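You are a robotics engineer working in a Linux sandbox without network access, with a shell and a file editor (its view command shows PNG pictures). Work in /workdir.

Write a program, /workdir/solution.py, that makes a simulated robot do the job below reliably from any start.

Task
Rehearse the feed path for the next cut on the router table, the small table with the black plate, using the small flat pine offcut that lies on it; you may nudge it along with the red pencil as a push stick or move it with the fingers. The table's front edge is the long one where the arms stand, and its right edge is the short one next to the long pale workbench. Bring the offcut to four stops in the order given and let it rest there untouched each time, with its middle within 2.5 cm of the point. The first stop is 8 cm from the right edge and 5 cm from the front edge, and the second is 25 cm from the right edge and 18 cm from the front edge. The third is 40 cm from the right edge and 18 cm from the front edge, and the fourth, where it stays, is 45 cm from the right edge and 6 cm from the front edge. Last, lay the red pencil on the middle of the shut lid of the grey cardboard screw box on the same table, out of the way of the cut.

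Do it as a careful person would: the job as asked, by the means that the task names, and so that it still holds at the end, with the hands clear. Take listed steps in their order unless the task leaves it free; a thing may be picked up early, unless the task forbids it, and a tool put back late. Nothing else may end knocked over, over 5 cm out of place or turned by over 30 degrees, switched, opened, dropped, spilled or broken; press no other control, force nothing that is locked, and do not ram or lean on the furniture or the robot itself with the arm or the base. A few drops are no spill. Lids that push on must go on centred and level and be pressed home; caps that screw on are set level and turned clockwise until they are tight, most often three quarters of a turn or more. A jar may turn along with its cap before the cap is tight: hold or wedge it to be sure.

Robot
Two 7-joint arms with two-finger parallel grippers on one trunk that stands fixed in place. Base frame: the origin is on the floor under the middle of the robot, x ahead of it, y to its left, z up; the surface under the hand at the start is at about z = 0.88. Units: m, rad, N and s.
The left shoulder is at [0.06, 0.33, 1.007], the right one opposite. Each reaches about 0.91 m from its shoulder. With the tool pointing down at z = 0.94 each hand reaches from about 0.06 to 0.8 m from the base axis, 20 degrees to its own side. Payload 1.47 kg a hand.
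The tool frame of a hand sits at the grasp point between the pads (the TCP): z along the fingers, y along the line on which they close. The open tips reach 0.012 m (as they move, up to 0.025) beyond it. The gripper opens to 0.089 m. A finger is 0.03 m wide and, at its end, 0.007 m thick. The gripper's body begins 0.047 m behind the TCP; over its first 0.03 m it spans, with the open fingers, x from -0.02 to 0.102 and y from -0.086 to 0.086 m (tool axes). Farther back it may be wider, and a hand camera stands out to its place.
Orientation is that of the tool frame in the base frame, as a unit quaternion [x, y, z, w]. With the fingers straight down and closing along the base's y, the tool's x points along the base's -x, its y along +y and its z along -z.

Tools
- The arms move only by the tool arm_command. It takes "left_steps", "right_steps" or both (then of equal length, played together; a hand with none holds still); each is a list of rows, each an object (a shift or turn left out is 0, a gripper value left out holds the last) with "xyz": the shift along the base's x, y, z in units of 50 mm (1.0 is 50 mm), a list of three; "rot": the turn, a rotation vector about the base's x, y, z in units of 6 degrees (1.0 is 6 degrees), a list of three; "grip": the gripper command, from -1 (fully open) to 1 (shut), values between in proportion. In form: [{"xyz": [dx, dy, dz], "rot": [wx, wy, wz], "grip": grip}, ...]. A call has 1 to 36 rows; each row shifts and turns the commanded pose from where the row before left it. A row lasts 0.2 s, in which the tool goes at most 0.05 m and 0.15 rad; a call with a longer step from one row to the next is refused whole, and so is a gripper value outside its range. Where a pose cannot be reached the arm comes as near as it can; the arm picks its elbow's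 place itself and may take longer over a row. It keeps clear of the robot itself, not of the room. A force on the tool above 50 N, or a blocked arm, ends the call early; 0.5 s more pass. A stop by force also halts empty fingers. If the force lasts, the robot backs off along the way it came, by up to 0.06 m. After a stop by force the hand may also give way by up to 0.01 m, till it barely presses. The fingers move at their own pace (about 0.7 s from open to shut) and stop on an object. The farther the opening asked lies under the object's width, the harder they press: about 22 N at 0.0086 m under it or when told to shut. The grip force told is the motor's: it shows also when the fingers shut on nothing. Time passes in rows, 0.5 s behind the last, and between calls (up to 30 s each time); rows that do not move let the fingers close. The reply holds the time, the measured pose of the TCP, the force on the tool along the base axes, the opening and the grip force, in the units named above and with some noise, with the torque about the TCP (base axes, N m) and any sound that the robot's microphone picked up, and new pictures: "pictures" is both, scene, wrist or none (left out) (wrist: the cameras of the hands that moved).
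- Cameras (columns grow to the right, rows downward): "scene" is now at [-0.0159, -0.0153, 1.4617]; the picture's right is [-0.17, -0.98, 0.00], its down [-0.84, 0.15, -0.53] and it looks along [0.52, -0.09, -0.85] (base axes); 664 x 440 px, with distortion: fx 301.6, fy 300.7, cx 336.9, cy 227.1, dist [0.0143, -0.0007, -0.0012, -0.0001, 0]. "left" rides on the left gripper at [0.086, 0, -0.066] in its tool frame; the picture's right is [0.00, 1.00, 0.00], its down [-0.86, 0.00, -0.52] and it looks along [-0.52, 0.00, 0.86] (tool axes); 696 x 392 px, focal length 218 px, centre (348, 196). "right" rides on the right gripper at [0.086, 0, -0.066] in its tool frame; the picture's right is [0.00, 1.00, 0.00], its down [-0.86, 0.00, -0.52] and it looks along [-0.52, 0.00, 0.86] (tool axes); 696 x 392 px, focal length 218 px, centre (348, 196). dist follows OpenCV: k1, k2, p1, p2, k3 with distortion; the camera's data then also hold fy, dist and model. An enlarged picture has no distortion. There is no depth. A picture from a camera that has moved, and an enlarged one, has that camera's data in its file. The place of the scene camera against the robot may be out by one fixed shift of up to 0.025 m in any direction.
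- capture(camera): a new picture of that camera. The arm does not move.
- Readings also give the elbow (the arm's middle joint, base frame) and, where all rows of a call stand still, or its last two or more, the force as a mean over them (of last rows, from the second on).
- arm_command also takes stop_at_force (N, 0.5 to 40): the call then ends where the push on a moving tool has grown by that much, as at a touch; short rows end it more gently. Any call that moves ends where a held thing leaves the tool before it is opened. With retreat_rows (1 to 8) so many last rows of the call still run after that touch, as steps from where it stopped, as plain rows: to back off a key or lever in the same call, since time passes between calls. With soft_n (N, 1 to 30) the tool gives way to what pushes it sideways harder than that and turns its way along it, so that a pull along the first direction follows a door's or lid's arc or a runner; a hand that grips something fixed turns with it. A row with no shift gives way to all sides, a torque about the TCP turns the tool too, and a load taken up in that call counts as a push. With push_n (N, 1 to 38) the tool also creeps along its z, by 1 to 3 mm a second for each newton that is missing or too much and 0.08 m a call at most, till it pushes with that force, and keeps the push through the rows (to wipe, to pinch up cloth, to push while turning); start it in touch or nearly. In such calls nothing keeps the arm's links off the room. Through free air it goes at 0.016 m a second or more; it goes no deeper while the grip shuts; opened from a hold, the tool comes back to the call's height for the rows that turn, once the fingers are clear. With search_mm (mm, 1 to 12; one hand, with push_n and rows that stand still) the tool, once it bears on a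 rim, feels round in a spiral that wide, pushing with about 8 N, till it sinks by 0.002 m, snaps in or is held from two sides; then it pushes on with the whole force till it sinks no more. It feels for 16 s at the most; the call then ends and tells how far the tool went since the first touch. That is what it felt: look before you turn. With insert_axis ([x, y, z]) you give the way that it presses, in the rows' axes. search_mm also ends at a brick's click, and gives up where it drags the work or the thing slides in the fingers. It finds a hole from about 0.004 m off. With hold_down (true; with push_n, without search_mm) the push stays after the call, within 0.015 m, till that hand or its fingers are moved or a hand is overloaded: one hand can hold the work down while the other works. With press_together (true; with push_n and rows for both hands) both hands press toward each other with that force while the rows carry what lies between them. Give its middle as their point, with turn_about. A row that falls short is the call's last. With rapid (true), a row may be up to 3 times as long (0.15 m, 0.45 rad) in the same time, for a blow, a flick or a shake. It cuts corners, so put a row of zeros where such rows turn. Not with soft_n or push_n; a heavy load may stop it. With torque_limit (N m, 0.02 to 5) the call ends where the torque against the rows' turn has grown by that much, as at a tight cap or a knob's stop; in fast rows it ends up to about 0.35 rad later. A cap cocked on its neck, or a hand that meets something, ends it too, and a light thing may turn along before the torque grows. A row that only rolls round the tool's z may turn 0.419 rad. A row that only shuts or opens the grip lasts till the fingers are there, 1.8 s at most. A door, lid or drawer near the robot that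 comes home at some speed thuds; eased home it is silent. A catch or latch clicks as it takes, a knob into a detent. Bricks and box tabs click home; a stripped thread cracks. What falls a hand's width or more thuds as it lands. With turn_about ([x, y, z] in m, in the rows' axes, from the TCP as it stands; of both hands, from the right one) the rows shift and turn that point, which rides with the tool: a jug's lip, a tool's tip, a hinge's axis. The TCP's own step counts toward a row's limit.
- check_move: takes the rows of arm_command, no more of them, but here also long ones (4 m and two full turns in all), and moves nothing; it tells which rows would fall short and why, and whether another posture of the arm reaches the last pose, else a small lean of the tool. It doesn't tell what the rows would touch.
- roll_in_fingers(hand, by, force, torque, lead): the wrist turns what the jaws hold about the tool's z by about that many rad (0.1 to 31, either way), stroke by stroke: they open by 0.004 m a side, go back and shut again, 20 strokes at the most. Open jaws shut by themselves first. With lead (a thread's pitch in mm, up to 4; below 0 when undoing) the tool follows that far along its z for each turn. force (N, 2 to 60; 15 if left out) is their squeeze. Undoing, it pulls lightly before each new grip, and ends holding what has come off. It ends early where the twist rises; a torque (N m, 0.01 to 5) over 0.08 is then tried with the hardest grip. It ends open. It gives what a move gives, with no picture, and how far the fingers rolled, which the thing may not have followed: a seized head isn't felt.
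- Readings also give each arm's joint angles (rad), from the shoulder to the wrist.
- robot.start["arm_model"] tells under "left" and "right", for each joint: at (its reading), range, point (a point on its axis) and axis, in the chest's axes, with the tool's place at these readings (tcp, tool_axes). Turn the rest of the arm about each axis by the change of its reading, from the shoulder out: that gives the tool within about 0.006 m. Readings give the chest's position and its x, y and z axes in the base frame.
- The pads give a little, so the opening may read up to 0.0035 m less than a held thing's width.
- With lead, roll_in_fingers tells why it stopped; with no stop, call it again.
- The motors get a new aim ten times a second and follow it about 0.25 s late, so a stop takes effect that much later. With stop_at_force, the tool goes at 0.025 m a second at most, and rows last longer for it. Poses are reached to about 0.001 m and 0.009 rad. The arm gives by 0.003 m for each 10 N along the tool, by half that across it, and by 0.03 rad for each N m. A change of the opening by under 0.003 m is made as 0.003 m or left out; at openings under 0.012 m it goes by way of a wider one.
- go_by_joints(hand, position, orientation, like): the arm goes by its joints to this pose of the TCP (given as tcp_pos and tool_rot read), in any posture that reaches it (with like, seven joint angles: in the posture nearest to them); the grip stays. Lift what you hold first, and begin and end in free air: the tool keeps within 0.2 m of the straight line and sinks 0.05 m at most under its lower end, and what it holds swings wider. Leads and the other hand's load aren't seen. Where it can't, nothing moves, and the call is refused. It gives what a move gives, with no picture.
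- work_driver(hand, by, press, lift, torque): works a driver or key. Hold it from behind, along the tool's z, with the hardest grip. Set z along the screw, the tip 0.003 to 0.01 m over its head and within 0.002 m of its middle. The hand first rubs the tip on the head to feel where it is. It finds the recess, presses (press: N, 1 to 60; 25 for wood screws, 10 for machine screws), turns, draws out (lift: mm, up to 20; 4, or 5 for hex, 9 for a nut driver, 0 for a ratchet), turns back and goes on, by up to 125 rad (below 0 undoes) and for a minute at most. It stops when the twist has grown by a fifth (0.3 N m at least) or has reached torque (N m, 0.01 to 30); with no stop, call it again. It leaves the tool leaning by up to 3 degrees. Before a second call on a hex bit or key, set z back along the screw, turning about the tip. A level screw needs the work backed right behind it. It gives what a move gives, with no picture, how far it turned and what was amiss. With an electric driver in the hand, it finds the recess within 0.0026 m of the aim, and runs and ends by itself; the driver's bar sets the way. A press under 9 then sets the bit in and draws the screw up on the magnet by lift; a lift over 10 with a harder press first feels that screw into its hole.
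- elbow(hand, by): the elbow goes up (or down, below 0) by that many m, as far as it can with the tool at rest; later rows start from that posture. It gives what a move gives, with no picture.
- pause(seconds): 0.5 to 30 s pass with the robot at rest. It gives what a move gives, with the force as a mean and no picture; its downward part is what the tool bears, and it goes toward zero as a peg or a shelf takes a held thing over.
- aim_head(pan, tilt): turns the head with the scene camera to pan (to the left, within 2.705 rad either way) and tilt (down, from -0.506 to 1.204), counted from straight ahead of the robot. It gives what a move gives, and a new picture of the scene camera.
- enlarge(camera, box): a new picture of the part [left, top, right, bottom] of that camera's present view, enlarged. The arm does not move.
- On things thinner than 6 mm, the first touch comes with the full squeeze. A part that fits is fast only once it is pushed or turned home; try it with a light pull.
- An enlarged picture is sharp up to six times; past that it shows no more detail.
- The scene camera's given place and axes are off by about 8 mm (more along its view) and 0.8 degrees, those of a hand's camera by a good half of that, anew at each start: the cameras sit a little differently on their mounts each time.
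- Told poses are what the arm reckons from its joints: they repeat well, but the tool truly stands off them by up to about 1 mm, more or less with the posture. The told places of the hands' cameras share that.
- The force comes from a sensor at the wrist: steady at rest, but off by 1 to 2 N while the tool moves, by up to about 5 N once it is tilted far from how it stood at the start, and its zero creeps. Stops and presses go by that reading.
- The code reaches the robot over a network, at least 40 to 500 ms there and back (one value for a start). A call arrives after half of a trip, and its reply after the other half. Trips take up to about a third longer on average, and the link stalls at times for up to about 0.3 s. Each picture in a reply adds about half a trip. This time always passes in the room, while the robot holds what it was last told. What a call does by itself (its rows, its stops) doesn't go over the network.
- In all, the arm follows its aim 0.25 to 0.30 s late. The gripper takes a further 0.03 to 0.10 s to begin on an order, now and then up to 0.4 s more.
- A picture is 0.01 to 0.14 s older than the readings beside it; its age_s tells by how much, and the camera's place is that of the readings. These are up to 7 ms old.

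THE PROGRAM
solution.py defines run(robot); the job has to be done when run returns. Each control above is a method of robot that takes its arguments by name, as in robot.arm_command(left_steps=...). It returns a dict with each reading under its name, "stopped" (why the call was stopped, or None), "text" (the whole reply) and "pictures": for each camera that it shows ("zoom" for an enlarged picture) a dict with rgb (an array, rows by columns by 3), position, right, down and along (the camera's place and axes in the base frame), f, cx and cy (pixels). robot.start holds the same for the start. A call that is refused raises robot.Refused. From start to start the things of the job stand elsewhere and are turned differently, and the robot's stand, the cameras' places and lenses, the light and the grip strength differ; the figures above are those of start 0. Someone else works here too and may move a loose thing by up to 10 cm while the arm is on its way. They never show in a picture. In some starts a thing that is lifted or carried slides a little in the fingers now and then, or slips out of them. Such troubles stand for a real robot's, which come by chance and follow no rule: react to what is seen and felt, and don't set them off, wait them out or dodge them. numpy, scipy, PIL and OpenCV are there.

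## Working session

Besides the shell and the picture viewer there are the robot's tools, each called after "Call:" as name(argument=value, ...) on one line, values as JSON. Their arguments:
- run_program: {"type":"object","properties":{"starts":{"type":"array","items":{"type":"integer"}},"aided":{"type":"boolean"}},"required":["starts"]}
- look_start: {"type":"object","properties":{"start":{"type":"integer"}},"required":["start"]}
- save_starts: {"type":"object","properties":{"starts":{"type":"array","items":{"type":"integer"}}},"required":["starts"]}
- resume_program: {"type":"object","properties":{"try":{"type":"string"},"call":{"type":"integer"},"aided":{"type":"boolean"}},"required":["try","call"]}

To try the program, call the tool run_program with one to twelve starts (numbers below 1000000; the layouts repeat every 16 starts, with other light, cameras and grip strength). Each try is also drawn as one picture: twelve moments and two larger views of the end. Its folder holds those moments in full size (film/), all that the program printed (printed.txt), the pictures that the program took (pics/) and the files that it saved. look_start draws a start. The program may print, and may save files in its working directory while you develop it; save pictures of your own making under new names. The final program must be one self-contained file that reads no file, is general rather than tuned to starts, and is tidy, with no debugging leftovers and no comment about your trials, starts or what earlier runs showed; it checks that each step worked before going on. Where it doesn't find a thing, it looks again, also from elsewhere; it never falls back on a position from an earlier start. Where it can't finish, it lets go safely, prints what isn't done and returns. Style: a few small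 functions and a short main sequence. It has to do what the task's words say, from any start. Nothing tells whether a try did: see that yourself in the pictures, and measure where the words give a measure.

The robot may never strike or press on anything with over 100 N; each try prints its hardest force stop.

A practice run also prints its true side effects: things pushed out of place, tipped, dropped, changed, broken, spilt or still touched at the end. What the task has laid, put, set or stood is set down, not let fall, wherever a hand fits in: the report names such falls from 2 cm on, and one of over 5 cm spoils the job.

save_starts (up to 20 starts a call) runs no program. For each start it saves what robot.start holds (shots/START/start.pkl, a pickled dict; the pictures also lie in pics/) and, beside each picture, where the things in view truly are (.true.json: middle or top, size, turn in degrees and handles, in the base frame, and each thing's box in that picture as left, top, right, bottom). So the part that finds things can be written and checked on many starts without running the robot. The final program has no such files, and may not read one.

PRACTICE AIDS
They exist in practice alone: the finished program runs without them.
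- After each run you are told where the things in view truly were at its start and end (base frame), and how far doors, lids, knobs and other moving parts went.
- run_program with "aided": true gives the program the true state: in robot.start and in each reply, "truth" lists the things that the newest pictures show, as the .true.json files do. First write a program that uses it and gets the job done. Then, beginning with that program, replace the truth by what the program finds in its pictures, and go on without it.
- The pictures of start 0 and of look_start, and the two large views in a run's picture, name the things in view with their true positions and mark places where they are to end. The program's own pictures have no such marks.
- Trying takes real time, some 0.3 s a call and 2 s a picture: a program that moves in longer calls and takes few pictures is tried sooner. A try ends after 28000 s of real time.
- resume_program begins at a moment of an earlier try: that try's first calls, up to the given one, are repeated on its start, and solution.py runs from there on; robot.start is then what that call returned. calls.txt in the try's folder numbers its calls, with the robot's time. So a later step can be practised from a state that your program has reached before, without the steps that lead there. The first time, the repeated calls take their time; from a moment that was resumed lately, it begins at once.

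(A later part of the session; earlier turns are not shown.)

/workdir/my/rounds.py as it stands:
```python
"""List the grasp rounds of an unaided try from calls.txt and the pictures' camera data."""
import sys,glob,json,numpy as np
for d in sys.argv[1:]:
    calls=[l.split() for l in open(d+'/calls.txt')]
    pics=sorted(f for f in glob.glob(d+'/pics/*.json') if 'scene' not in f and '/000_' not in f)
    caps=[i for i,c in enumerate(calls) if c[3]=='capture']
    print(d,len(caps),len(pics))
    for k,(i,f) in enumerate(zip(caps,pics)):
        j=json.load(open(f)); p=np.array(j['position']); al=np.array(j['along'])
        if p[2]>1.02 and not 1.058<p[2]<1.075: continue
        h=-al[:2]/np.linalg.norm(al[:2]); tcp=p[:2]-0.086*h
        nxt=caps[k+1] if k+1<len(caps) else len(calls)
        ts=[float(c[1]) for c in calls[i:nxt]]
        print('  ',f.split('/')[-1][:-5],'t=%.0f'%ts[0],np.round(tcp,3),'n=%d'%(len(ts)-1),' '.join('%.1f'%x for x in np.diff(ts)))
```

Call:
run_program(starts=[1036,1037], aided=true)

```text
start 1036: the program ran to its end; ended at 742 s after 446 calls; force stops 0; side effects: none; picture: runs/032_start1036/film.png
truly, at the start (base frame, m): pine scrap middle [0.545, 0.178, 0.889], turned 7.0 degrees; router table front edge top [0.3, 0.05, 0.88], turned -90.0 degrees; black insert plate top [0.45, 0.05, 0.88], turned -90.0 degrees; router table top top [0.45, 0.05, 0.88], turned -90.0 degrees; pencil middle [0.437, -0.202, 0.884], turned -171.0 degrees; screw box lid middle [0.651, -0.239, 0.945], turned to -0.0 degrees (shut 0.0, open 150.0); cream driver bit middle [0.607, 0.183, 0.909], turned to -0.0 degrees (shut 0.0, open 360.0); screw box middle [0.642, -0.238, 0.912], turned -96.0 degrees; cream driver trigger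 middle [0.66, 0.235, 0.911], slid to -0.0 (shut 0.0, open 0.008); impact driver middle [0.683, 0.248, 0.915], turned -85.0 degrees
truly, at the end (base frame, m): pine scrap middle [0.315, 0.154, 0.889], turned 90.0 degrees; router table front edge top [0.3, 0.05, 0.88], turned -90.0 degrees; black insert plate top [0.45, 0.05, 0.88], turned -90.0 degrees; router table top top [0.45, 0.05, 0.88], turned -90.0 degrees; pencil middle [0.651, -0.235, 0.95], turned -97.0 degrees; screw box lid middle [0.651, -0.239, 0.945], turned to -0.0 degrees (shut 0.0, open 150.0); thick pine board middle [0.44, -0.61, 0.897], turned -87.0 degrees; five amp hour battery middle [0.666, 0.36, 0.917], turned -85.0 degrees; left side plate screw middle [0.499, 0.194, 0.873], slid to -0.0 (shut 0.0, open 0.008); grey rag middle [0.667, -0.567, 0.908], its own corners [[0.632, -0.505, 0.885], [0.731, -0.577, 0.887], [0.572, -0.68, 0.915], [0.704, -0.543, 0.944]], 20% lying open
truly, parts that move: screw box lid turns from 0 (shut) to 150 (open) degrees: -0 at the start, -0 to -0 on the way, -0 at the end; cream driver bit turns from 0 (shut) to 360 (open) degrees: -0 at the start, -0 to -0 on the way, -0 at the end; cream driver trigger slides from 0 (shut) to 8 (open) mm: -0 at the start, -0 to -0 on the way, -0 at the end; right side plate screw slides from 0 (shut) to 8 (open) mm: -0 at the start, -0 to -0 on the way, -0 at the end; front right corner plate screw slides from 0 (shut) to 8 (open) mm: -0 at the start, -0 to -0 on the way, -0 at the end; back right corner plate screw slides from 0 (shut) to 8 (open) mm: -0 at the start, -0 to -0 on the way, -0 at the end; front right middle plate screw slides from 0 (shut) to 8 (open) mm: -0 at the start, -0 to -0 on the way, 0 at the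 end; cream driver direction switch slides from -4 (shut) to 4 (open) mm: -4 at the start, -4 to -4 on the way, -4 at the end
feed 0 took 113
pencil_at (0.06, 0.3, 1.57) took 26
offcut_on (0.0, 0.042, 0.0) took 29
feed 2 took 107
offcut_on (0.03, 0.05, 0.6) took 30
feed 1 took 84
pencil_on (0.01, 0.004, 1.2) took 28
feed 3 took 131
offcut_on (0.0, 0.0, 1.5) took 50
feed 3 took 44
stow 0 took 63

start 1037: the program ran to its end; ended at 895 s after 451 calls; force stops 0; side effects: none; picture: runs/032_start1037/film.png
truly, at the start (base frame, m): pine scrap middle [0.468, 0.084, 0.889], turned -173.0 degrees; router table front edge top [0.35, 0.05, 0.88], turned -90.0 degrees; black insert plate top [0.5, 0.05, 0.88], turned -90.0 degrees; router table top top [0.5, 0.05, 0.88], turned -90.0 degrees; pencil middle [0.423, -0.204, 0.884], turned 70.0 degrees; screw box lid middle [0.701, -0.239, 0.945], turned to -0.0 degrees (shut 0.0, open 150.0); cream driver bit middle [0.657, 0.183, 0.909], turned to -0.0 degrees (shut 0.0, open 360.0); screw box middle [0.692, -0.238, 0.912], turned -96.0 degrees; cream driver trigger middle [0.71, 0.235, 0.911], slid to -0.0 (shut 0.0, open 0.008); impact driver middle [0.733, 0.247, 0.915], turned -85.0 degrees
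truly, at the end (base frame, m): pine scrap middle [0.365, 0.152, 0.889], turned -91.0 degrees; router table front edge top [0.35, 0.05, 0.88], turned -90.0 degrees; black insert plate top [0.5, 0.05, 0.88], turned -90.0 degrees; router table top top [0.5, 0.05, 0.88], turned -90.0 degrees; pencil middle [0.701, -0.243, 0.95], turned 83.0 degrees; screw box lid middle [0.701, -0.239, 0.945], turned to -0.0 degrees (shut 0.0, open 150.0); thick pine board middle [0.49, -0.61, 0.897], turned -87.0 degrees
truly, parts that move: screw box lid turns from 0 (shut) to 150 (open) degrees: -0 at the start, -0 to -0 on the way, -0 at the end; cream driver bit turns from 0 (shut) to 360 (open) degrees: -0 at the start, -0 to -0 on the way, -0 at the end; cream driver trigger slides from 0 (shut) to 8 (open) mm: -0 at the start, -0 to -0 on the way, -0 at the end; front right corner plate screw slides from 0 (shut) to 8 (open) mm: -0 at the start, -0 to -0 on the way, -0 at the end; front right middle plate screw slides from 0 (shut) to 8 (open) mm: -0 at the start, -0 to -0 on the way, -0 at the end; front left corner plate screw slides from 0 (shut) to 8 (open) mm: -0 at the start, -0 to -0 on the way, -0 at the end; left side plate screw slides from 0 (shut) to 8 (open) mm: -0 at the start, -0 to -0 on the way, -0 at the end; right side plate screw slides from 0 (shut) to 8 (open) mm: -0 at the start, -0 to -0 on the way, -0 at the end
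feed 0 took 108
pencil_at (0.06, 0.3, 1.57) took 33
offcut_on (0.0, 0.042, 0.0) took 36
feed 2 took 96
offcut_on (0.03, 0.05, 0.6) took 37
feed 1 took 100
pencil_on (0.01, 0.004, 1.2) took 63
feed 3 took 216
offcut_on (0.0, 0.0, 1.5) took 35
feed 3 took 52
stow 0 took 76
```

```bash
cd /workdir && cp my/final.py solution.py && cmp solution.py my/final.py && python3 -m pyflakes solution.py
```

```text
python3.13: No module named pyflakes
```

Call:
run_program(starts=[1040,1041,1042,1043,1044,1045,1046,1047])

```text
start 1040: the program ran to its end; ended at 354 s after 200 calls; force stops 0; side effects: none; picture: runs/033_start1040/film.png
truly, at the start (base frame, m): pine scrap middle [0.24, -0.205, 0.889], turned -83.0 degrees; router table front edge top [0.25, 0.0, 0.88], turned -90.0 degrees; black insert plate top [0.4, 0.0, 0.88], turned -90.0 degrees; router table top top [0.4, 0.0, 0.88], turned -90.0 degrees; pencil middle [0.341, -0.337, 0.884], turned -178.0 degrees; screw box lid middle [0.601, -0.289, 0.945], turned to -0.0 degrees (shut 0.0, open 150.0); front right middle plate screw middle [0.337, -0.047, 0.873], slid to -0.0 (shut 0.0, open 0.008); thick pine board middle [0.39, -0.66, 0.897], turned -87.0 degrees; screw box middle [0.592, -0.288, 0.912], turned -96.0 degrees; cream driver bit middle [0.557, 0.133, 0.909], turned to -0.0 degrees (shut 0.0, open 360.0); front right corner plate screw middle [0.337, -0.143, 0.873], slid to -0.0 (shut 0.0, open 0.008); grey rag middle [0.617, -0.617, 0.908], its own corners [[0.582, -0.555, 0.885], [0.681, -0.627, 0.887], [0.522, -0.73, 0.915], [0.654, -0.593, 0.944]], 20% lying open; cream driver trigger middle [0.61, 0.185, 0.911], slid to -0.0 (shut 0.0, open 0.008); impact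 driver middle [0.633, 0.198, 0.915], turned -85.0 degrees; router speed dial middle [0.636, -0.76, 0.97], turned to 120.0 degrees (shut 0.0, open 240.0); chamfer bit middle [0.636, -0.8, 1.102], turned to -0.0 degrees (shut 0.0, open 360.0)
truly, at the end (base frame, m): pine scrap middle [0.266, 0.1, 0.889], turned -90.0 degrees; router table front edge top [0.25, 0.0, 0.88], turned -90.0 degrees; black insert plate top [0.4, 0.0, 0.88], turned -90.0 degrees; router table top top [0.4, 0.0, 0.88], turned -90.0 degrees; pencil middle [0.603, -0.284, 0.95], turned -96.0 degrees; screw box lid middle [0.601, -0.289, 0.945], turned to -0.0 degrees (shut 0.0, open 150.0); thick pine board middle [0.39, -0.66, 0.897], turned -87.0 degrees; five amp hour battery middle [0.616, 0.31, 0.917], turned -85.0 degrees; screw box middle [0.592, -0.288, 0.912], turned -96.0 degrees; grey rag middle [0.617, -0.617, 0.908], its own corners [[0.582, -0.555, 0.885], [0.681, -0.627, 0.887], [0.522, -0.73, 0.915], [0.654, -0.593, 0.944]], 20% lying open
truly, parts that move: screw box lid turns from 0 (shut) to 150 (open) degrees: -0 at the start, -0 to -0 on the way, -0 at the end; front right middle plate screw slides from 0 (shut) to 8 (open) mm: -0 at the start, -0 to -0 on the way, -0 at the end; cream driver bit turns from 0 (shut) to 360 (open) degrees: -0 at the start, -0 to -0 on the way, -0 at the end; front right corner plate screw slides from 0 (shut) to 8 (open) mm: -0 at the start, -0 to -0 on the way, -0 at the end; cream driver trigger slides from 0 (shut) to 8 (open) mm: -0 at the start, -0 to -0 on the way, -0 at the end; router speed dial turns from 0 (shut) to 240 (open) degrees: 120 at the start, 120 to 120 on the way, 120 at the end; chamfer bit turns from 0 (shut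) to 360 (open) degrees: -0 at the start, -0 to -0 on the way, -0 at the end; router switch slides from 0 (shut) to 9 (open) mm: -0 at the start, -0 to -0 on the way, -0 at the end
stop 1: 8.1 cm from the right edge, 5.2 cm from the front edge
stop 2: 25.3 cm from the right edge, 18.4 cm from the front edge
stop 3: 40.3 cm from the right edge, 18.3 cm from the front edge
stop 4: 45.3 cm from the right edge, 6.1 cm from the front edge

start 1041: the program ran to its end; ended at 394 s after 194 calls; force stops 0; side effects: none; picture: runs/033_start1041/film.png
truly, at the start (base frame, m): pine scrap middle [0.433, -0.013, 0.889], turned 84.0 degrees; router table front edge top [0.25, 0.05, 0.88], turned -90.0 degrees; black insert plate top [0.4, 0.05, 0.88], turned -90.0 degrees; router table top top [0.4, 0.05, 0.88], turned -90.0 degrees; pencil middle [0.296, -0.225, 0.884], turned -24.0 degrees; screw box lid middle [0.601, -0.239, 0.945], turned to -0.0 degrees (shut 0.0, open 150.0); front left middle plate screw middle [0.338, 0.099, 0.873], slid to -0.0 (shut 0.0, open 0.008); front right middle plate screw middle [0.337, 0.003, 0.873], slid to -0.0 (shut 0.0, open 0.008); front left corner plate screw middle [0.338, 0.195, 0.873], slid to -0.0 (shut 0.0, open 0.008); front right corner plate screw middle [0.337, -0.093, 0.873], slid to -0.0 (shut 0.0, open 0.008); cream driver bit middle [0.557, 0.183, 0.909], turned to -0.0 degrees (shut 0.0, open 360.0); cream driver trigger middle [0.61, 0.235, 0.911], slid to -0.0 (shut 0.0, open 0.008); impact driver middle [0.633, 0.248, 0.915], turned -85.0 degrees; screw box middle [0.592, -0.238, 0.912], turned -96.0 degrees; five amp hour battery middle [0.616, 0.36, 0.917], turned -85.0 degrees
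truly, at the end (base frame, m): pine scrap middle [0.267, 0.15, 0.889], turned 90.0 degrees; router table front edge top [0.25, 0.05, 0.88], turned -90.0 degrees; black insert plate top [0.4, 0.05, 0.88], turned -90.0 degrees; router table top top [0.4, 0.05, 0.88], turned -90.0 degrees; pencil middle [0.602, -0.244, 0.95], turned 83.0 degrees; screw box lid middle [0.601, -0.239, 0.945], turned to -0.0 degrees (shut 0.0, open 150.0); thick pine board middle [0.39, -0.61, 0.897], turned -87.0 degrees; five amp hour battery middle [0.616, 0.36, 0.917], turned -85.0 degrees; grey rag middle [0.617, -0.567, 0.908], its own corners [[0.582, -0.505, 0.885], [0.681, -0.577, 0.887], [0.522, -0.68, 0.915], [0.654, -0.543, 0.944]], 20% lying open; front left corner plate screw middle [0.338, 0.195, 0.873], slid to -0.0 (shut 0.0, open 0.008); screw box middle [0.592, -0.238, 0.912], turned -96.0 degrees; cream driver trigger middle [0.61, 0.235, 0.911], slid to -0.0 (shut 0.0, open 0.008); cream driver bit middle [0.557, 0.183, 0.909], turned to -0.0 degrees (shut 0.0, open 360.0); router speed dial middle [0.636, -0.71, 0.97], turned to 120.0 degrees (shut 0.0, open 240.0); trim router middle [0.637, -0.75, 1.024], turned 180.0 degrees; impact driver middle [0.633, 0.248, 0.915], turned -85.0 degrees
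truly, parts that move: screw box lid turns from 0 (shut) to 150 (open) degrees: -0 at the start, -0 to -0 on the way, -0 at the end; front left middle plate screw slides from 0 (shut) to 8 (open) mm: -0 at the start, -0 to -0 on the way, -0 at the end; front right middle plate screw slides from 0 (shut) to 8 (open) mm: -0 at the start, -0 to -0 on the way, -0 at the end; front left corner plate screw slides from 0 (shut) to 8 (open) mm: -0 at the start, -0 to -0 on the way, -0 at the end; front right corner plate screw slides from 0 (shut) to 8 (open) mm: -0 at the start, -0 to -0 on the way, -0 at the end; cream driver bit turns from 0 (shut) to 360 (open) degrees: -0 at the start, -0 to -0 on the way, -0 at the end; cream driver trigger slides from 0 (shut) to 8 (open) mm: -0 at the start, -0 to -0 on the way, -0 at the end; chamfer bit turns from 0 (shut) to 360 (open) degrees: -0 at the start, -0 to -0 on the way, -0 at the end
stop 1: 8.1 cm from the right edge, 5.3 cm from the front edge
stop 2: 25.2 cm from the right edge, 18.0 cm from the front edge
stop 3: 40.4 cm from the right edge, 18.2 cm from the front edge
stop 4: 45.3 cm from the right edge, 6.2 cm from the front edge

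start 1042: the program ran to its end; ended at 326 s after 180 calls; force stops 0; side effects: none; picture: runs/033_start1042/film.png
truly, at the start (base frame, m): pine scrap middle [0.554, 0.047, 0.889], turned 93.0 degrees; router table front edge top [0.25, 0.05, 0.88], turned -90.0 degrees; black insert plate top [0.4, 0.05, 0.88], turned -90.0 degrees; router table top top [0.4, 0.05, 0.88], turned -90.0 degrees; pencil middle [0.287, -0.154, 0.884], turned -49.0 degrees; screw box lid middle [0.601, -0.239, 0.945], turned to -0.0 degrees (shut 0.0, open 150.0); front left middle plate screw middle [0.338, 0.099, 0.873], slid to -0.0 (shut 0.0, open 0.008); front left corner plate screw middle [0.338, 0.195, 0.873], slid to -0.0 (shut 0.0, open 0.008); front right middle plate screw middle [0.337, 0.003, 0.873], slid to -0.0 (shut 0.0, open 0.008); cream driver bit middle [0.557, 0.183, 0.909], turned to -0.0 degrees (shut 0.0, open 360.0); front right corner plate screw middle [0.337, -0.093, 0.873], slid to -0.0 (shut 0.0, open 0.008); cream driver trigger middle [0.61, 0.235, 0.911], slid to -0.0 (shut 0.0, open 0.008); cream driver direction switch middle [0.631, 0.224, 0.907], slid to -0.004 (shut -0.004, open 0.004); impact driver middle [0.633, 0.248, 0.915], turned -85.0 degrees; screw box middle [0.592, -0.238, 0.912], turned -96.0 degrees; five amp hour battery middle [0.616, 0.36, 0.917], turned -85.0 degrees
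truly, at the end (base frame, m): pine scrap middle [0.266, 0.148, 0.889], turned 90.0 degrees; router table front edge top [0.25, 0.05, 0.88], turned -90.0 degrees; black insert plate top [0.4, 0.05, 0.88], turned -90.0 degrees; router table top top [0.4, 0.05, 0.88], turned -90.0 degrees; pencil middle [0.603, -0.244, 0.95], turned 84.0 degrees; screw box lid middle [0.601, -0.239, 0.945], turned to -0.0 degrees (shut 0.0, open 150.0); thick pine board middle [0.39, -0.61, 0.897], turned -87.0 degrees; five amp hour battery middle [0.616, 0.36, 0.917], turned -85.0 degrees; grey rag middle [0.617, -0.567, 0.908], its own corners [[0.582, -0.505, 0.885], [0.681, -0.577, 0.887], [0.522, -0.68, 0.915], [0.654, -0.543, 0.944]], 20% lying open; front left corner plate screw middle [0.338, 0.195, 0.873], slid to -0.0 (shut 0.0, open 0.008); screw box middle [0.592, -0.238, 0.912], turned -96.0 degrees; cream driver trigger middle [0.61, 0.235, 0.911], slid to -0.0 (shut 0.0, open 0.008); cream driver bit middle [0.557, 0.183, 0.909], turned to -0.0 degrees (shut 0.0, open 360.0); router speed dial middle [0.636, -0.71, 0.97], turned to 120.0 degrees (shut 0.0, open 240.0); impact driver middle [0.633, 0.248, 0.915], turned -85.0 degrees; trim router middle [0.637, -0.75, 1.024], turned 180.0 degrees
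truly, parts that move: screw box lid turns from 0 (shut) to 150 (open) degrees: -0 at the start, -0 to -0 on the way, -0 at the end; front left middle plate screw slides from 0 (shut) to 8 (open) mm: -0 at the start, -0 to -0 on the way, -0 at the end; front left corner plate screw slides from 0 (shut) to 8 (open) mm: -0 at the start, -0 to -0 on the way, -0 at the end; front right middle plate screw slides from 0 (shut) to 8 (open) mm: -0 at the start, -0 to -0 on the way, -0 at the end; cream driver bit turns from 0 (shut) to 360 (open) degrees: -0 at the start, -0 to -0 on the way, -0 at the end; front right corner plate screw slides from 0 (shut) to 8 (open) mm: -0 at the start, -0 to -0 on the way, -0 at the end; cream driver trigger slides from 0 (shut) to 8 (open) mm: -0 at the start, -0 to -0 on the way, -0 at the end; cream driver direction switch slides from -4 (shut) to 4 (open) mm: -4 at the start, -4 to -4 on the way, -4 at the end
stop 1: 8.1 cm from the right edge, 5.1 cm from the front edge
stop 2: 25.0 cm from the right edge, 17.8 cm from the front edge
stop 3: 40.1 cm from the right edge, 18.0 cm from the front edge
stop 4: 45.0 cm from the right edge, 6.0 cm from the front edge

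start 1043: the program ran to its end; ended at 306 s after 161 calls; force stops 0; side effects: none; picture: runs/033_start1043/film.png
truly, at the start (base frame, m): pine scrap middle [0.34, 0.102, 0.889], turned -180.0 degrees; router table front edge top [0.3, 0.05, 0.88], turned -90.0 degrees; black insert plate top [0.45, 0.05, 0.88], turned -90.0 degrees; router table top top [0.45, 0.05, 0.88], turned -90.0 degrees; pencil middle [0.287, -0.215, 0.884], turned 119.0 degrees; screw box lid middle [0.651, -0.239, 0.945], turned to -0.0 degrees (shut 0.0, open 150.0); front left middle plate screw middle [0.388, 0.099, 0.873], slid to -0.0 (shut 0.0, open 0.008); front left corner plate screw middle [0.388, 0.195, 0.873], slid to -0.0 (shut 0.0, open 0.008); front right middle plate screw middle [0.387, 0.003, 0.873], slid to -0.0 (shut 0.0, open 0.008); front right corner plate screw middle [0.387, -0.093, 0.873], slid to -0.0 (shut 0.0, open 0.008); cream driver bit middle [0.607, 0.183, 0.909], turned to -0.0 degrees (shut 0.0, open 360.0); screw box middle [0.642, -0.238, 0.912], turned -96.0 degrees; cream driver trigger middle [0.66, 0.235, 0.911], slid to -0.0 (shut 0.0, open 0.008); cream driver direction switch middle [0.681, 0.224, 0.907], slid to -0.004 (shut -0.004, open 0.004); impact driver middle [0.683, 0.248, 0.915], turned -85.0 degrees; five amp hour battery middle [0.666, 0.36, 0.917], turned -85.0 degrees
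truly, at the end (base frame, m): pine scrap middle [0.314, 0.148, 0.889], turned -90.0 degrees; router table front edge top [0.3, 0.05, 0.88], turned -90.0 degrees; black insert plate top [0.45, 0.05, 0.88], turned -90.0 degrees; router table top top [0.45, 0.05, 0.88], turned -90.0 degrees; pencil middle [0.652, -0.232, 0.95], turned -96.0 degrees; screw box lid middle [0.651, -0.239, 0.945], turned to -0.0 degrees (shut 0.0, open 150.0); thick pine board middle [0.44, -0.61, 0.897], turned -87.0 degrees; five amp hour battery middle [0.666, 0.36, 0.917], turned -85.0 degrees; grey rag middle [0.667, -0.567, 0.908], its own corners [[0.632, -0.505, 0.885], [0.731, -0.577, 0.887], [0.572, -0.68, 0.915], [0.704, -0.543, 0.944]], 20% lying open
truly, parts that move: screw box lid turns from 0 (shut) to 150 (open) degrees: -0 at the start, -0 to -0 on the way, -0 at the end; front left middle plate screw slides from 0 (shut) to 8 (open) mm: -0 at the start, -0 to -0 on the way, -0 at the end; front left corner plate screw slides from 0 (shut) to 8 (open) mm: -0 at the start, -0 to -0 on the way, -0 at the end; front right middle plate screw slides from 0 (shut) to 8 (open) mm: -0 at the start, -0 to -0 on the way, -0 at the end; front right corner plate screw slides from 0 (shut) to 8 (open) mm: -0 at the start, -0 to -0 on the way, -0 at the end; cream driver bit turns from 0 (shut) to 360 (open) degrees: -0 at the start, -0 to -0 on the way, -0 at the end; cream driver trigger slides from 0 (shut) to 8 (open) mm: -0 at the start, -0 to -0 on the way, -0 at the end; cream driver direction switch slides from -4 (shut) to 4 (open) mm: -4 at the start, -4 to -4 on the way, -4 at the end
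stop 1: 8.2 cm from the right edge, 5.0 cm from the front edge
stop 2: 25.3 cm from the right edge, 17.7 cm from the front edge
stop 3: 40.4 cm from the right edge, 17.8 cm from the front edge
stop 4: 45.2 cm from the right edge, 5.7 cm from the front edge

start 1044: the program ran to its end; ended at 311 s after 161 calls; force stops 0; side effects: none; picture: runs/033_start1044/film.png
truly, at the start (base frame, m): pine scrap middle [0.441, 0.026, 0.889], turned 95.0 degrees; router table front edge top [0.3, 0.05, 0.88], turned -90.0 degrees; black insert plate top [0.45, 0.05, 0.88], turned -90.0 degrees; router table top top [0.45, 0.05, 0.88], turned -90.0 degrees; pencil middle [0.439, -0.225, 0.884], turned -28.0 degrees; screw box lid middle [0.651, -0.239, 0.945], turned to -0.0 degrees (shut 0.0, open 150.0); front right middle plate screw middle [0.387, 0.003, 0.873], slid to -0.0 (shut 0.0, open 0.008); front right corner plate screw middle [0.387, -0.093, 0.873], slid to -0.0 (shut 0.0, open 0.008); cream driver bit middle [0.607, 0.183, 0.909], turned to -0.0 degrees (shut 0.0, open 360.0); screw box middle [0.642, -0.238, 0.912], turned -96.0 degrees; cream driver trigger middle [0.66, 0.235, 0.911], slid to -0.0 (shut 0.0, open 0.008); impact driver middle [0.683, 0.248, 0.915], turned -85.0 degrees; thick pine board middle [0.44, -0.61, 0.897], turned -87.0 degrees; five amp hour battery middle [0.666, 0.36, 0.917], turned -85.0 degrees
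truly, at the end (base frame, m): pine scrap middle [0.314, 0.149, 0.889], turned 90.0 degrees; router table front edge top [0.3, 0.05, 0.88], turned -90.0 degrees; black insert plate top [0.45, 0.05, 0.88], turned -90.0 degrees; router table top top [0.45, 0.05, 0.88], turned -90.0 degrees; pencil middle [0.652, -0.243, 0.95], turned 84.0 degrees; screw box lid middle [0.651, -0.239, 0.945], turned to -0.0 degrees (shut 0.0, open 150.0); thick pine board middle [0.44, -0.61, 0.897], turned -87.0 degrees; five amp hour battery middle [0.666, 0.36, 0.917], turned -85.0 degrees; grey rag middle [0.667, -0.567, 0.908], its own corners [[0.632, -0.505, 0.885], [0.731, -0.577, 0.887], [0.572, -0.68, 0.915], [0.704, -0.543, 0.944]], 20% lying open
truly, parts that move: screw box lid turns from 0 (shut) to 150 (open) degrees: -0 at the start, -0 to -0 on the way, -0 at the end; front right middle plate screw slides from 0 (shut) to 8 (open) mm: -0 at the start, -0 to -0 on the way, -0 at the end; front right corner plate screw slides from 0 (shut) to 8 (open) mm: -0 at the start, -0 to -0 on the way, -0 at the end; cream driver bit turns from 0 (shut) to 360 (open) degrees: -0 at the start, -0 to -0 on the way, -0 at the end; cream driver trigger slides from 0 (shut) to 8 (open) mm: -0 at the start, -0 to -0 on the way, -0 at the end; chamfer bit turns from 0 (shut) to 360 (open) degrees: -0 at the start, -0 to -0 on the way, -0 at the end; front left middle plate screw slides from 0 (shut) to 8 (open) mm: -0 at the start, -0 to -0 on the way, -0 at the end; back right middle plate screw slides from 0 (shut) to 8 (open) mm: -0 at the start, -0 to -0 on the way, -0 at the end
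stop 1: 8.2 cm from the right edge, 5.1 cm from the front edge
stop 2: 24.8 cm from the right edge, 18.0 cm from the front edge
stop 3: 40.2 cm from the right edge, 18.0 cm from the front edge
stop 4: 45.2 cm from the right edge, 5.8 cm from the front edge

start 1045: the program ran to its end; ended at 273 s after 140 calls; force stops 0; side effects: none; picture: runs/033_start1045/film.png
truly, at the start (base frame, m): pine scrap middle [0.286, 0.028, 0.889], turned 97.0 degrees; router table front edge top [0.25, 0.05, 0.88], turned -90.0 degrees; black insert plate top [0.4, 0.05, 0.88], turned -90.0 degrees; router table top top [0.4, 0.05, 0.88], turned -90.0 degrees; pencil middle [0.427, -0.23, 0.884], turned 47.0 degrees; screw box lid middle [0.601, -0.239, 0.945], turned to -0.0 degrees (shut 0.0, open 150.0); front left middle plate screw middle [0.338, 0.099, 0.873], slid to -0.0 (shut 0.0, open 0.008); front right middle plate screw middle [0.337, 0.003, 0.873], slid to -0.0 (shut 0.0, open 0.008); front right corner plate screw middle [0.337, -0.093, 0.873], slid to -0.0 (shut 0.0, open 0.008); cream driver bit middle [0.557, 0.183, 0.909], turned to -0.0 degrees (shut 0.0, open 360.0); cream driver trigger middle [0.61, 0.235, 0.911], slid to -0.0 (shut 0.0, open 0.008); screw box middle [0.592, -0.238, 0.912], turned -96.0 degrees; impact driver middle [0.633, 0.248, 0.915], turned -85.0 degrees; five amp hour battery middle [0.616, 0.36, 0.917], turned -85.0 degrees
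truly, at the end (base frame, m): pine scrap middle [0.263, 0.147, 0.889], turned 90.0 degrees; router table front edge top [0.25, 0.05, 0.88], turned -90.0 degrees; black insert plate top [0.4, 0.05, 0.88], turned -90.0 degrees; router table top top [0.4, 0.05, 0.88], turned -90.0 degrees; pencil middle [0.6, -0.244, 0.95], turned 84.0 degrees; screw box lid middle [0.601, -0.239, 0.945], turned to -0.0 degrees (shut 0.0, open 150.0); thick pine board middle [0.39, -0.61, 0.897], turned -87.0 degrees; five amp hour battery middle [0.616, 0.36, 0.917], turned -85.0 degrees; grey rag middle [0.617, -0.567, 0.908], its own corners [[0.582, -0.505, 0.885], [0.681, -0.577, 0.887], [0.522, -0.68, 0.915], [0.654, -0.543, 0.944]], 20% lying open; screw box middle [0.592, -0.238, 0.912], turned -96.0 degrees; cream driver trigger middle [0.61, 0.235, 0.911], slid to -0.0 (shut 0.0, open 0.008); cream driver bit middle [0.557, 0.183, 0.909], turned to -0.0 degrees (shut 0.0, open 360.0); trim router middle [0.637, -0.75, 1.024], turned 180.0 degrees; impact driver middle [0.633, 0.248, 0.915], turned -85.0 degrees; router switch middle [0.599, -0.75, 0.964], slid to -0.0 (shut 0.0, open 0.009); track stop middle [0.543, -0.74, 0.899], turned -81.0 degrees
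truly, parts that move: screw box lid turns from 0 (shut) to 150 (open) degrees: -0 at the start, -0 to -0 on the way, -0 at the end; front left middle plate screw slides from 0 (shut) to 8 (open) mm: -0 at the start, -0 to -0 on the way, -0 at the end; front right middle plate screw slides from 0 (shut) to 8 (open) mm: -0 at the start, -0 to -0 on the way, -0 at the end; front right corner plate screw slides from 0 (shut) to 8 (open) mm: -0 at the start, -0 to -0 on the way, -0 at the end; cream driver bit turns from 0 (shut) to 360 (open) degrees: -0 at the start, -0 to -0 on the way, -0 at the end; cream driver trigger slides from 0 (shut) to 8 (open) mm: -0 at the start, -0 to -0 on the way, -0 at the end; router speed dial turns from 0 (shut) to 240 (open) degrees: 120 at the start, 120 to 120 on the way, 120 at the end; router switch slides from 0 (shut) to 9 (open) mm: -0 at the start, -0 to -0 on the way, -0 at the end
stop 1: 7.9 cm from the right edge, 4.9 cm from the front edge
stop 2: 25.2 cm from the right edge, 17.7 cm from the front edge
stop 3: 40.2 cm from the right edge, 17.7 cm from the front edge
stop 4: 45.1 cm from the right edge, 5.8 cm from the front edge

start 1046: the program ran to its end; ended at 372 s after 161 calls; force stops 0; side effects: none; picture: runs/033_start1046/film.png
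truly, at the start (base frame, m): pine scrap middle [0.536, 0.079, 0.889], turned -94.0 degrees; router table front edge top [0.25, 0.05, 0.88], turned -90.0 degrees; black insert plate top [0.4, 0.05, 0.88], turned -90.0 degrees; router table top top [0.4, 0.05, 0.88], turned -90.0 degrees; pencil middle [0.297, -0.265, 0.884], turned 153.0 degrees; screw box lid middle [0.601, -0.239, 0.945], turned to -0.0 degrees (shut 0.0, open 150.0); cream driver bit middle [0.557, 0.183, 0.909], turned to -0.0 degrees (shut 0.0, open 360.0); left side plate screw middle [0.449, 0.195, 0.873], slid to -0.0 (shut 0.0, open 0.008); front left middle plate screw middle [0.338, 0.099, 0.873], slid to -0.0 (shut 0.0, open 0.008); cream driver trigger middle [0.61, 0.235, 0.911], slid to -0.0 (shut 0.0, open 0.008); right side plate screw middle [0.45, -0.093, 0.873], slid to -0.0 (shut 0.0, open 0.008); cream driver direction switch middle [0.631, 0.224, 0.907], slid to -0.004 (shut -0.004, open 0.004); front right corner plate screw middle [0.337, -0.093, 0.873], slid to -0.0 (shut 0.0, open 0.008); front right middle plate screw middle [0.337, 0.003, 0.873], slid to -0.0 (shut 0.0, open 0.008); screw box middle [0.592, -0.238, 0.912], turned -96.0 degrees; impact driver middle [0.633, 0.248, 0.915], turned -85.0 degrees
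truly, at the end (base frame, m): pine scrap middle [0.265, 0.15, 0.889], turned -90.0 degrees; router table front edge top [0.25, 0.05, 0.88], turned -90.0 degrees; black insert plate top [0.4, 0.05, 0.88], turned -90.0 degrees; router table top top [0.4, 0.05, 0.88], turned -90.0 degrees; pencil middle [0.604, -0.234, 0.95], turned -96.0 degrees; screw box lid middle [0.601, -0.239, 0.945], turned to -0.0 degrees (shut 0.0, open 150.0); thick pine board middle [0.39, -0.61, 0.897], turned -87.0 degrees; five amp hour battery middle [0.616, 0.36, 0.917], turned -85.0 degrees; grey rag middle [0.617, -0.567, 0.908], its own corners [[0.582, -0.505, 0.885], [0.681, -0.577, 0.887], [0.522, -0.68, 0.915], [0.654, -0.543, 0.944]], 20% lying open; left side plate screw middle [0.449, 0.195, 0.873], slid to -0.0 (shut 0.0, open 0.008); screw box middle [0.592, -0.238, 0.912], turned -96.0 degrees; cream driver trigger middle [0.61, 0.235, 0.911], slid to -0.0 (shut 0.0, open 0.008); cream driver bit middle [0.557, 0.183, 0.909], turned to -0.0 degrees (shut 0.0, open 360.0); router speed dial middle [0.636, -0.71, 0.97], turned to 120.0 degrees (shut 0.0, open 240.0); trim router middle [0.637, -0.75, 1.024], turned 180.0 degrees; impact driver middle [0.633, 0.248, 0.915], turned -85.0 degrees
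truly, parts that move: screw box lid turns from 0 (shut) to 150 (open) degrees: -0 at the start, -0 to -0 on the way, -0 at the end; cream driver bit turns from 0 (shut) to 360 (open) degrees: -0 at the start, -0 to -0 on the way, -0 at the end; left side plate screw slides from 0 (shut) to 8 (open) mm: -0 at the start, -0 to -0 on the way, -0 at the end; front left middle plate screw slides from 0 (shut) to 8 (open) mm: -0 at the start, -0 to -0 on the way, -0 at the end; cream driver trigger slides from 0 (shut) to 8 (open) mm: -0 at the start, -0 to -0 on the way, -0 at the end; right side plate screw slides from 0 (shut) to 8 (open) mm: -0 at the start, -0 to -0 on the way, -0 at the end; cream driver direction switch slides from -4 (shut) to 4 (open) mm: -4 at the start, -4 to -4 on the way, -4 at the end; front right corner plate screw slides from 0 (shut) to 8 (open) mm: -0 at the start, -0 to -0 on the way, -0 at the end
stop 1: 8.2 cm from the right edge, 5.1 cm from the front edge
stop 2: 25.1 cm from the right edge, 18.1 cm from the front edge
stop 3: 40.2 cm from the right edge, 18.1 cm from the front edge
stop 4: 45.2 cm from the right edge, 5.9 cm from the front edge

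start 1047: the program ran to its end; ended at 284 s after 140 calls; force stops 0; side effects: none; picture: runs/033_start1047/film.png
truly, at the start (base frame, m): pine scrap middle [0.519, -0.074, 0.889], turned 96.0 degrees; router table front edge top [0.3, 0.05, 0.88], turned -90.0 degrees; black insert plate top [0.45, 0.05, 0.88], turned -90.0 degrees; router table top top [0.45, 0.05, 0.88], turned -90.0 degrees; pencil middle [0.4, -0.251, 0.884], turned -134.0 degrees; screw box lid middle [0.651, -0.239, 0.945], turned to -0.0 degrees (shut 0.0, open 150.0); cream driver bit middle [0.607, 0.183, 0.909], turned to -0.0 degrees (shut 0.0, open 360.0); front left middle plate screw middle [0.388, 0.099, 0.873], slid to -0.0 (shut 0.0, open 0.008); front right middle plate screw middle [0.387, 0.003, 0.873], slid to -0.0 (shut 0.0, open 0.008); cream driver trigger middle [0.66, 0.235, 0.911], slid to -0.0 (shut 0.0, open 0.008); front right corner plate screw middle [0.387, -0.093, 0.873], slid to -0.0 (shut 0.0, open 0.008); front left corner plate screw middle [0.388, 0.195, 0.873], slid to -0.0 (shut 0.0, open 0.008); impact driver middle [0.683, 0.248, 0.915], turned -85.0 degrees; five amp hour battery middle [0.666, 0.36, 0.917], turned -85.0 degrees; screw box middle [0.642, -0.238, 0.912], turned -96.0 degrees
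truly, at the end (base frame, m): pine scrap middle [0.316, 0.149, 0.889], turned 90.0 degrees; router table front edge top [0.3, 0.05, 0.88], turned -90.0 degrees; black insert plate top [0.45, 0.05, 0.88], turned -90.0 degrees; router table top top [0.45, 0.05, 0.88], turned -90.0 degrees; pencil middle [0.652, -0.234, 0.95], turned -96.0 degrees; screw box lid middle [0.651, -0.239, 0.945], turned to -0.0 degrees (shut 0.0, open 150.0); thick pine board middle [0.44, -0.61, 0.897], turned -87.0 degrees; front left corner plate screw middle [0.388, 0.195, 0.873], slid to -0.0 (shut 0.0, open 0.008); five amp hour battery middle [0.666, 0.36, 0.917], turned -85.0 degrees; grey rag middle [0.667, -0.567, 0.908], its own corners [[0.632, -0.505, 0.885], [0.731, -0.577, 0.887], [0.572, -0.68, 0.915], [0.704, -0.543, 0.944]], 20% lying open
truly, parts that move: screw box lid turns from 0 (shut) to 150 (open) degrees: -0 at the start, -0 to -0 on the way, -0 at the end; cream driver bit turns from 0 (shut) to 360 (open) degrees: -0 at the start, -0 to -0 on the way, -0 at the end; front left middle plate screw slides from 0 (shut) to 8 (open) mm: -0 at the start, -0 to -0 on the way, -0 at the end; front right middle plate screw slides from 0 (shut) to 8 (open) mm: -0 at the start, -0 to -0 on the way, -0 at the end; cream driver trigger slides from 0 (shut) to 8 (open) mm: -0 at the start, -0 to -0 on the way, -0 at the end; front right corner plate screw slides from 0 (shut) to 8 (open) mm: -0 at the start, -0 to -0 on the way, -0 at the end; front left corner plate screw slides from 0 (shut) to 8 (open) mm: -0 at the start, -0 to -0 on the way, -0 at the end; back right corner plate screw slides from 0 (shut) to 8 (open) mm: -0 at the start, -0 to -0 on the way, -0 at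 the end
stop 1: 8.0 cm from the right edge, 4.9 cm from the front edge
stop 2: 25.1 cm from the right edge, 17.8 cm from the front edge
stop 3: 40.2 cm from the right edge, 17.9 cm from the front edge
stop 4: 45.1 cm from the right edge, 6.0 cm from the front edge
```

```bash
cd /workdir && cmp solution.py my/final.py && echo clean
```

```text
clean
```

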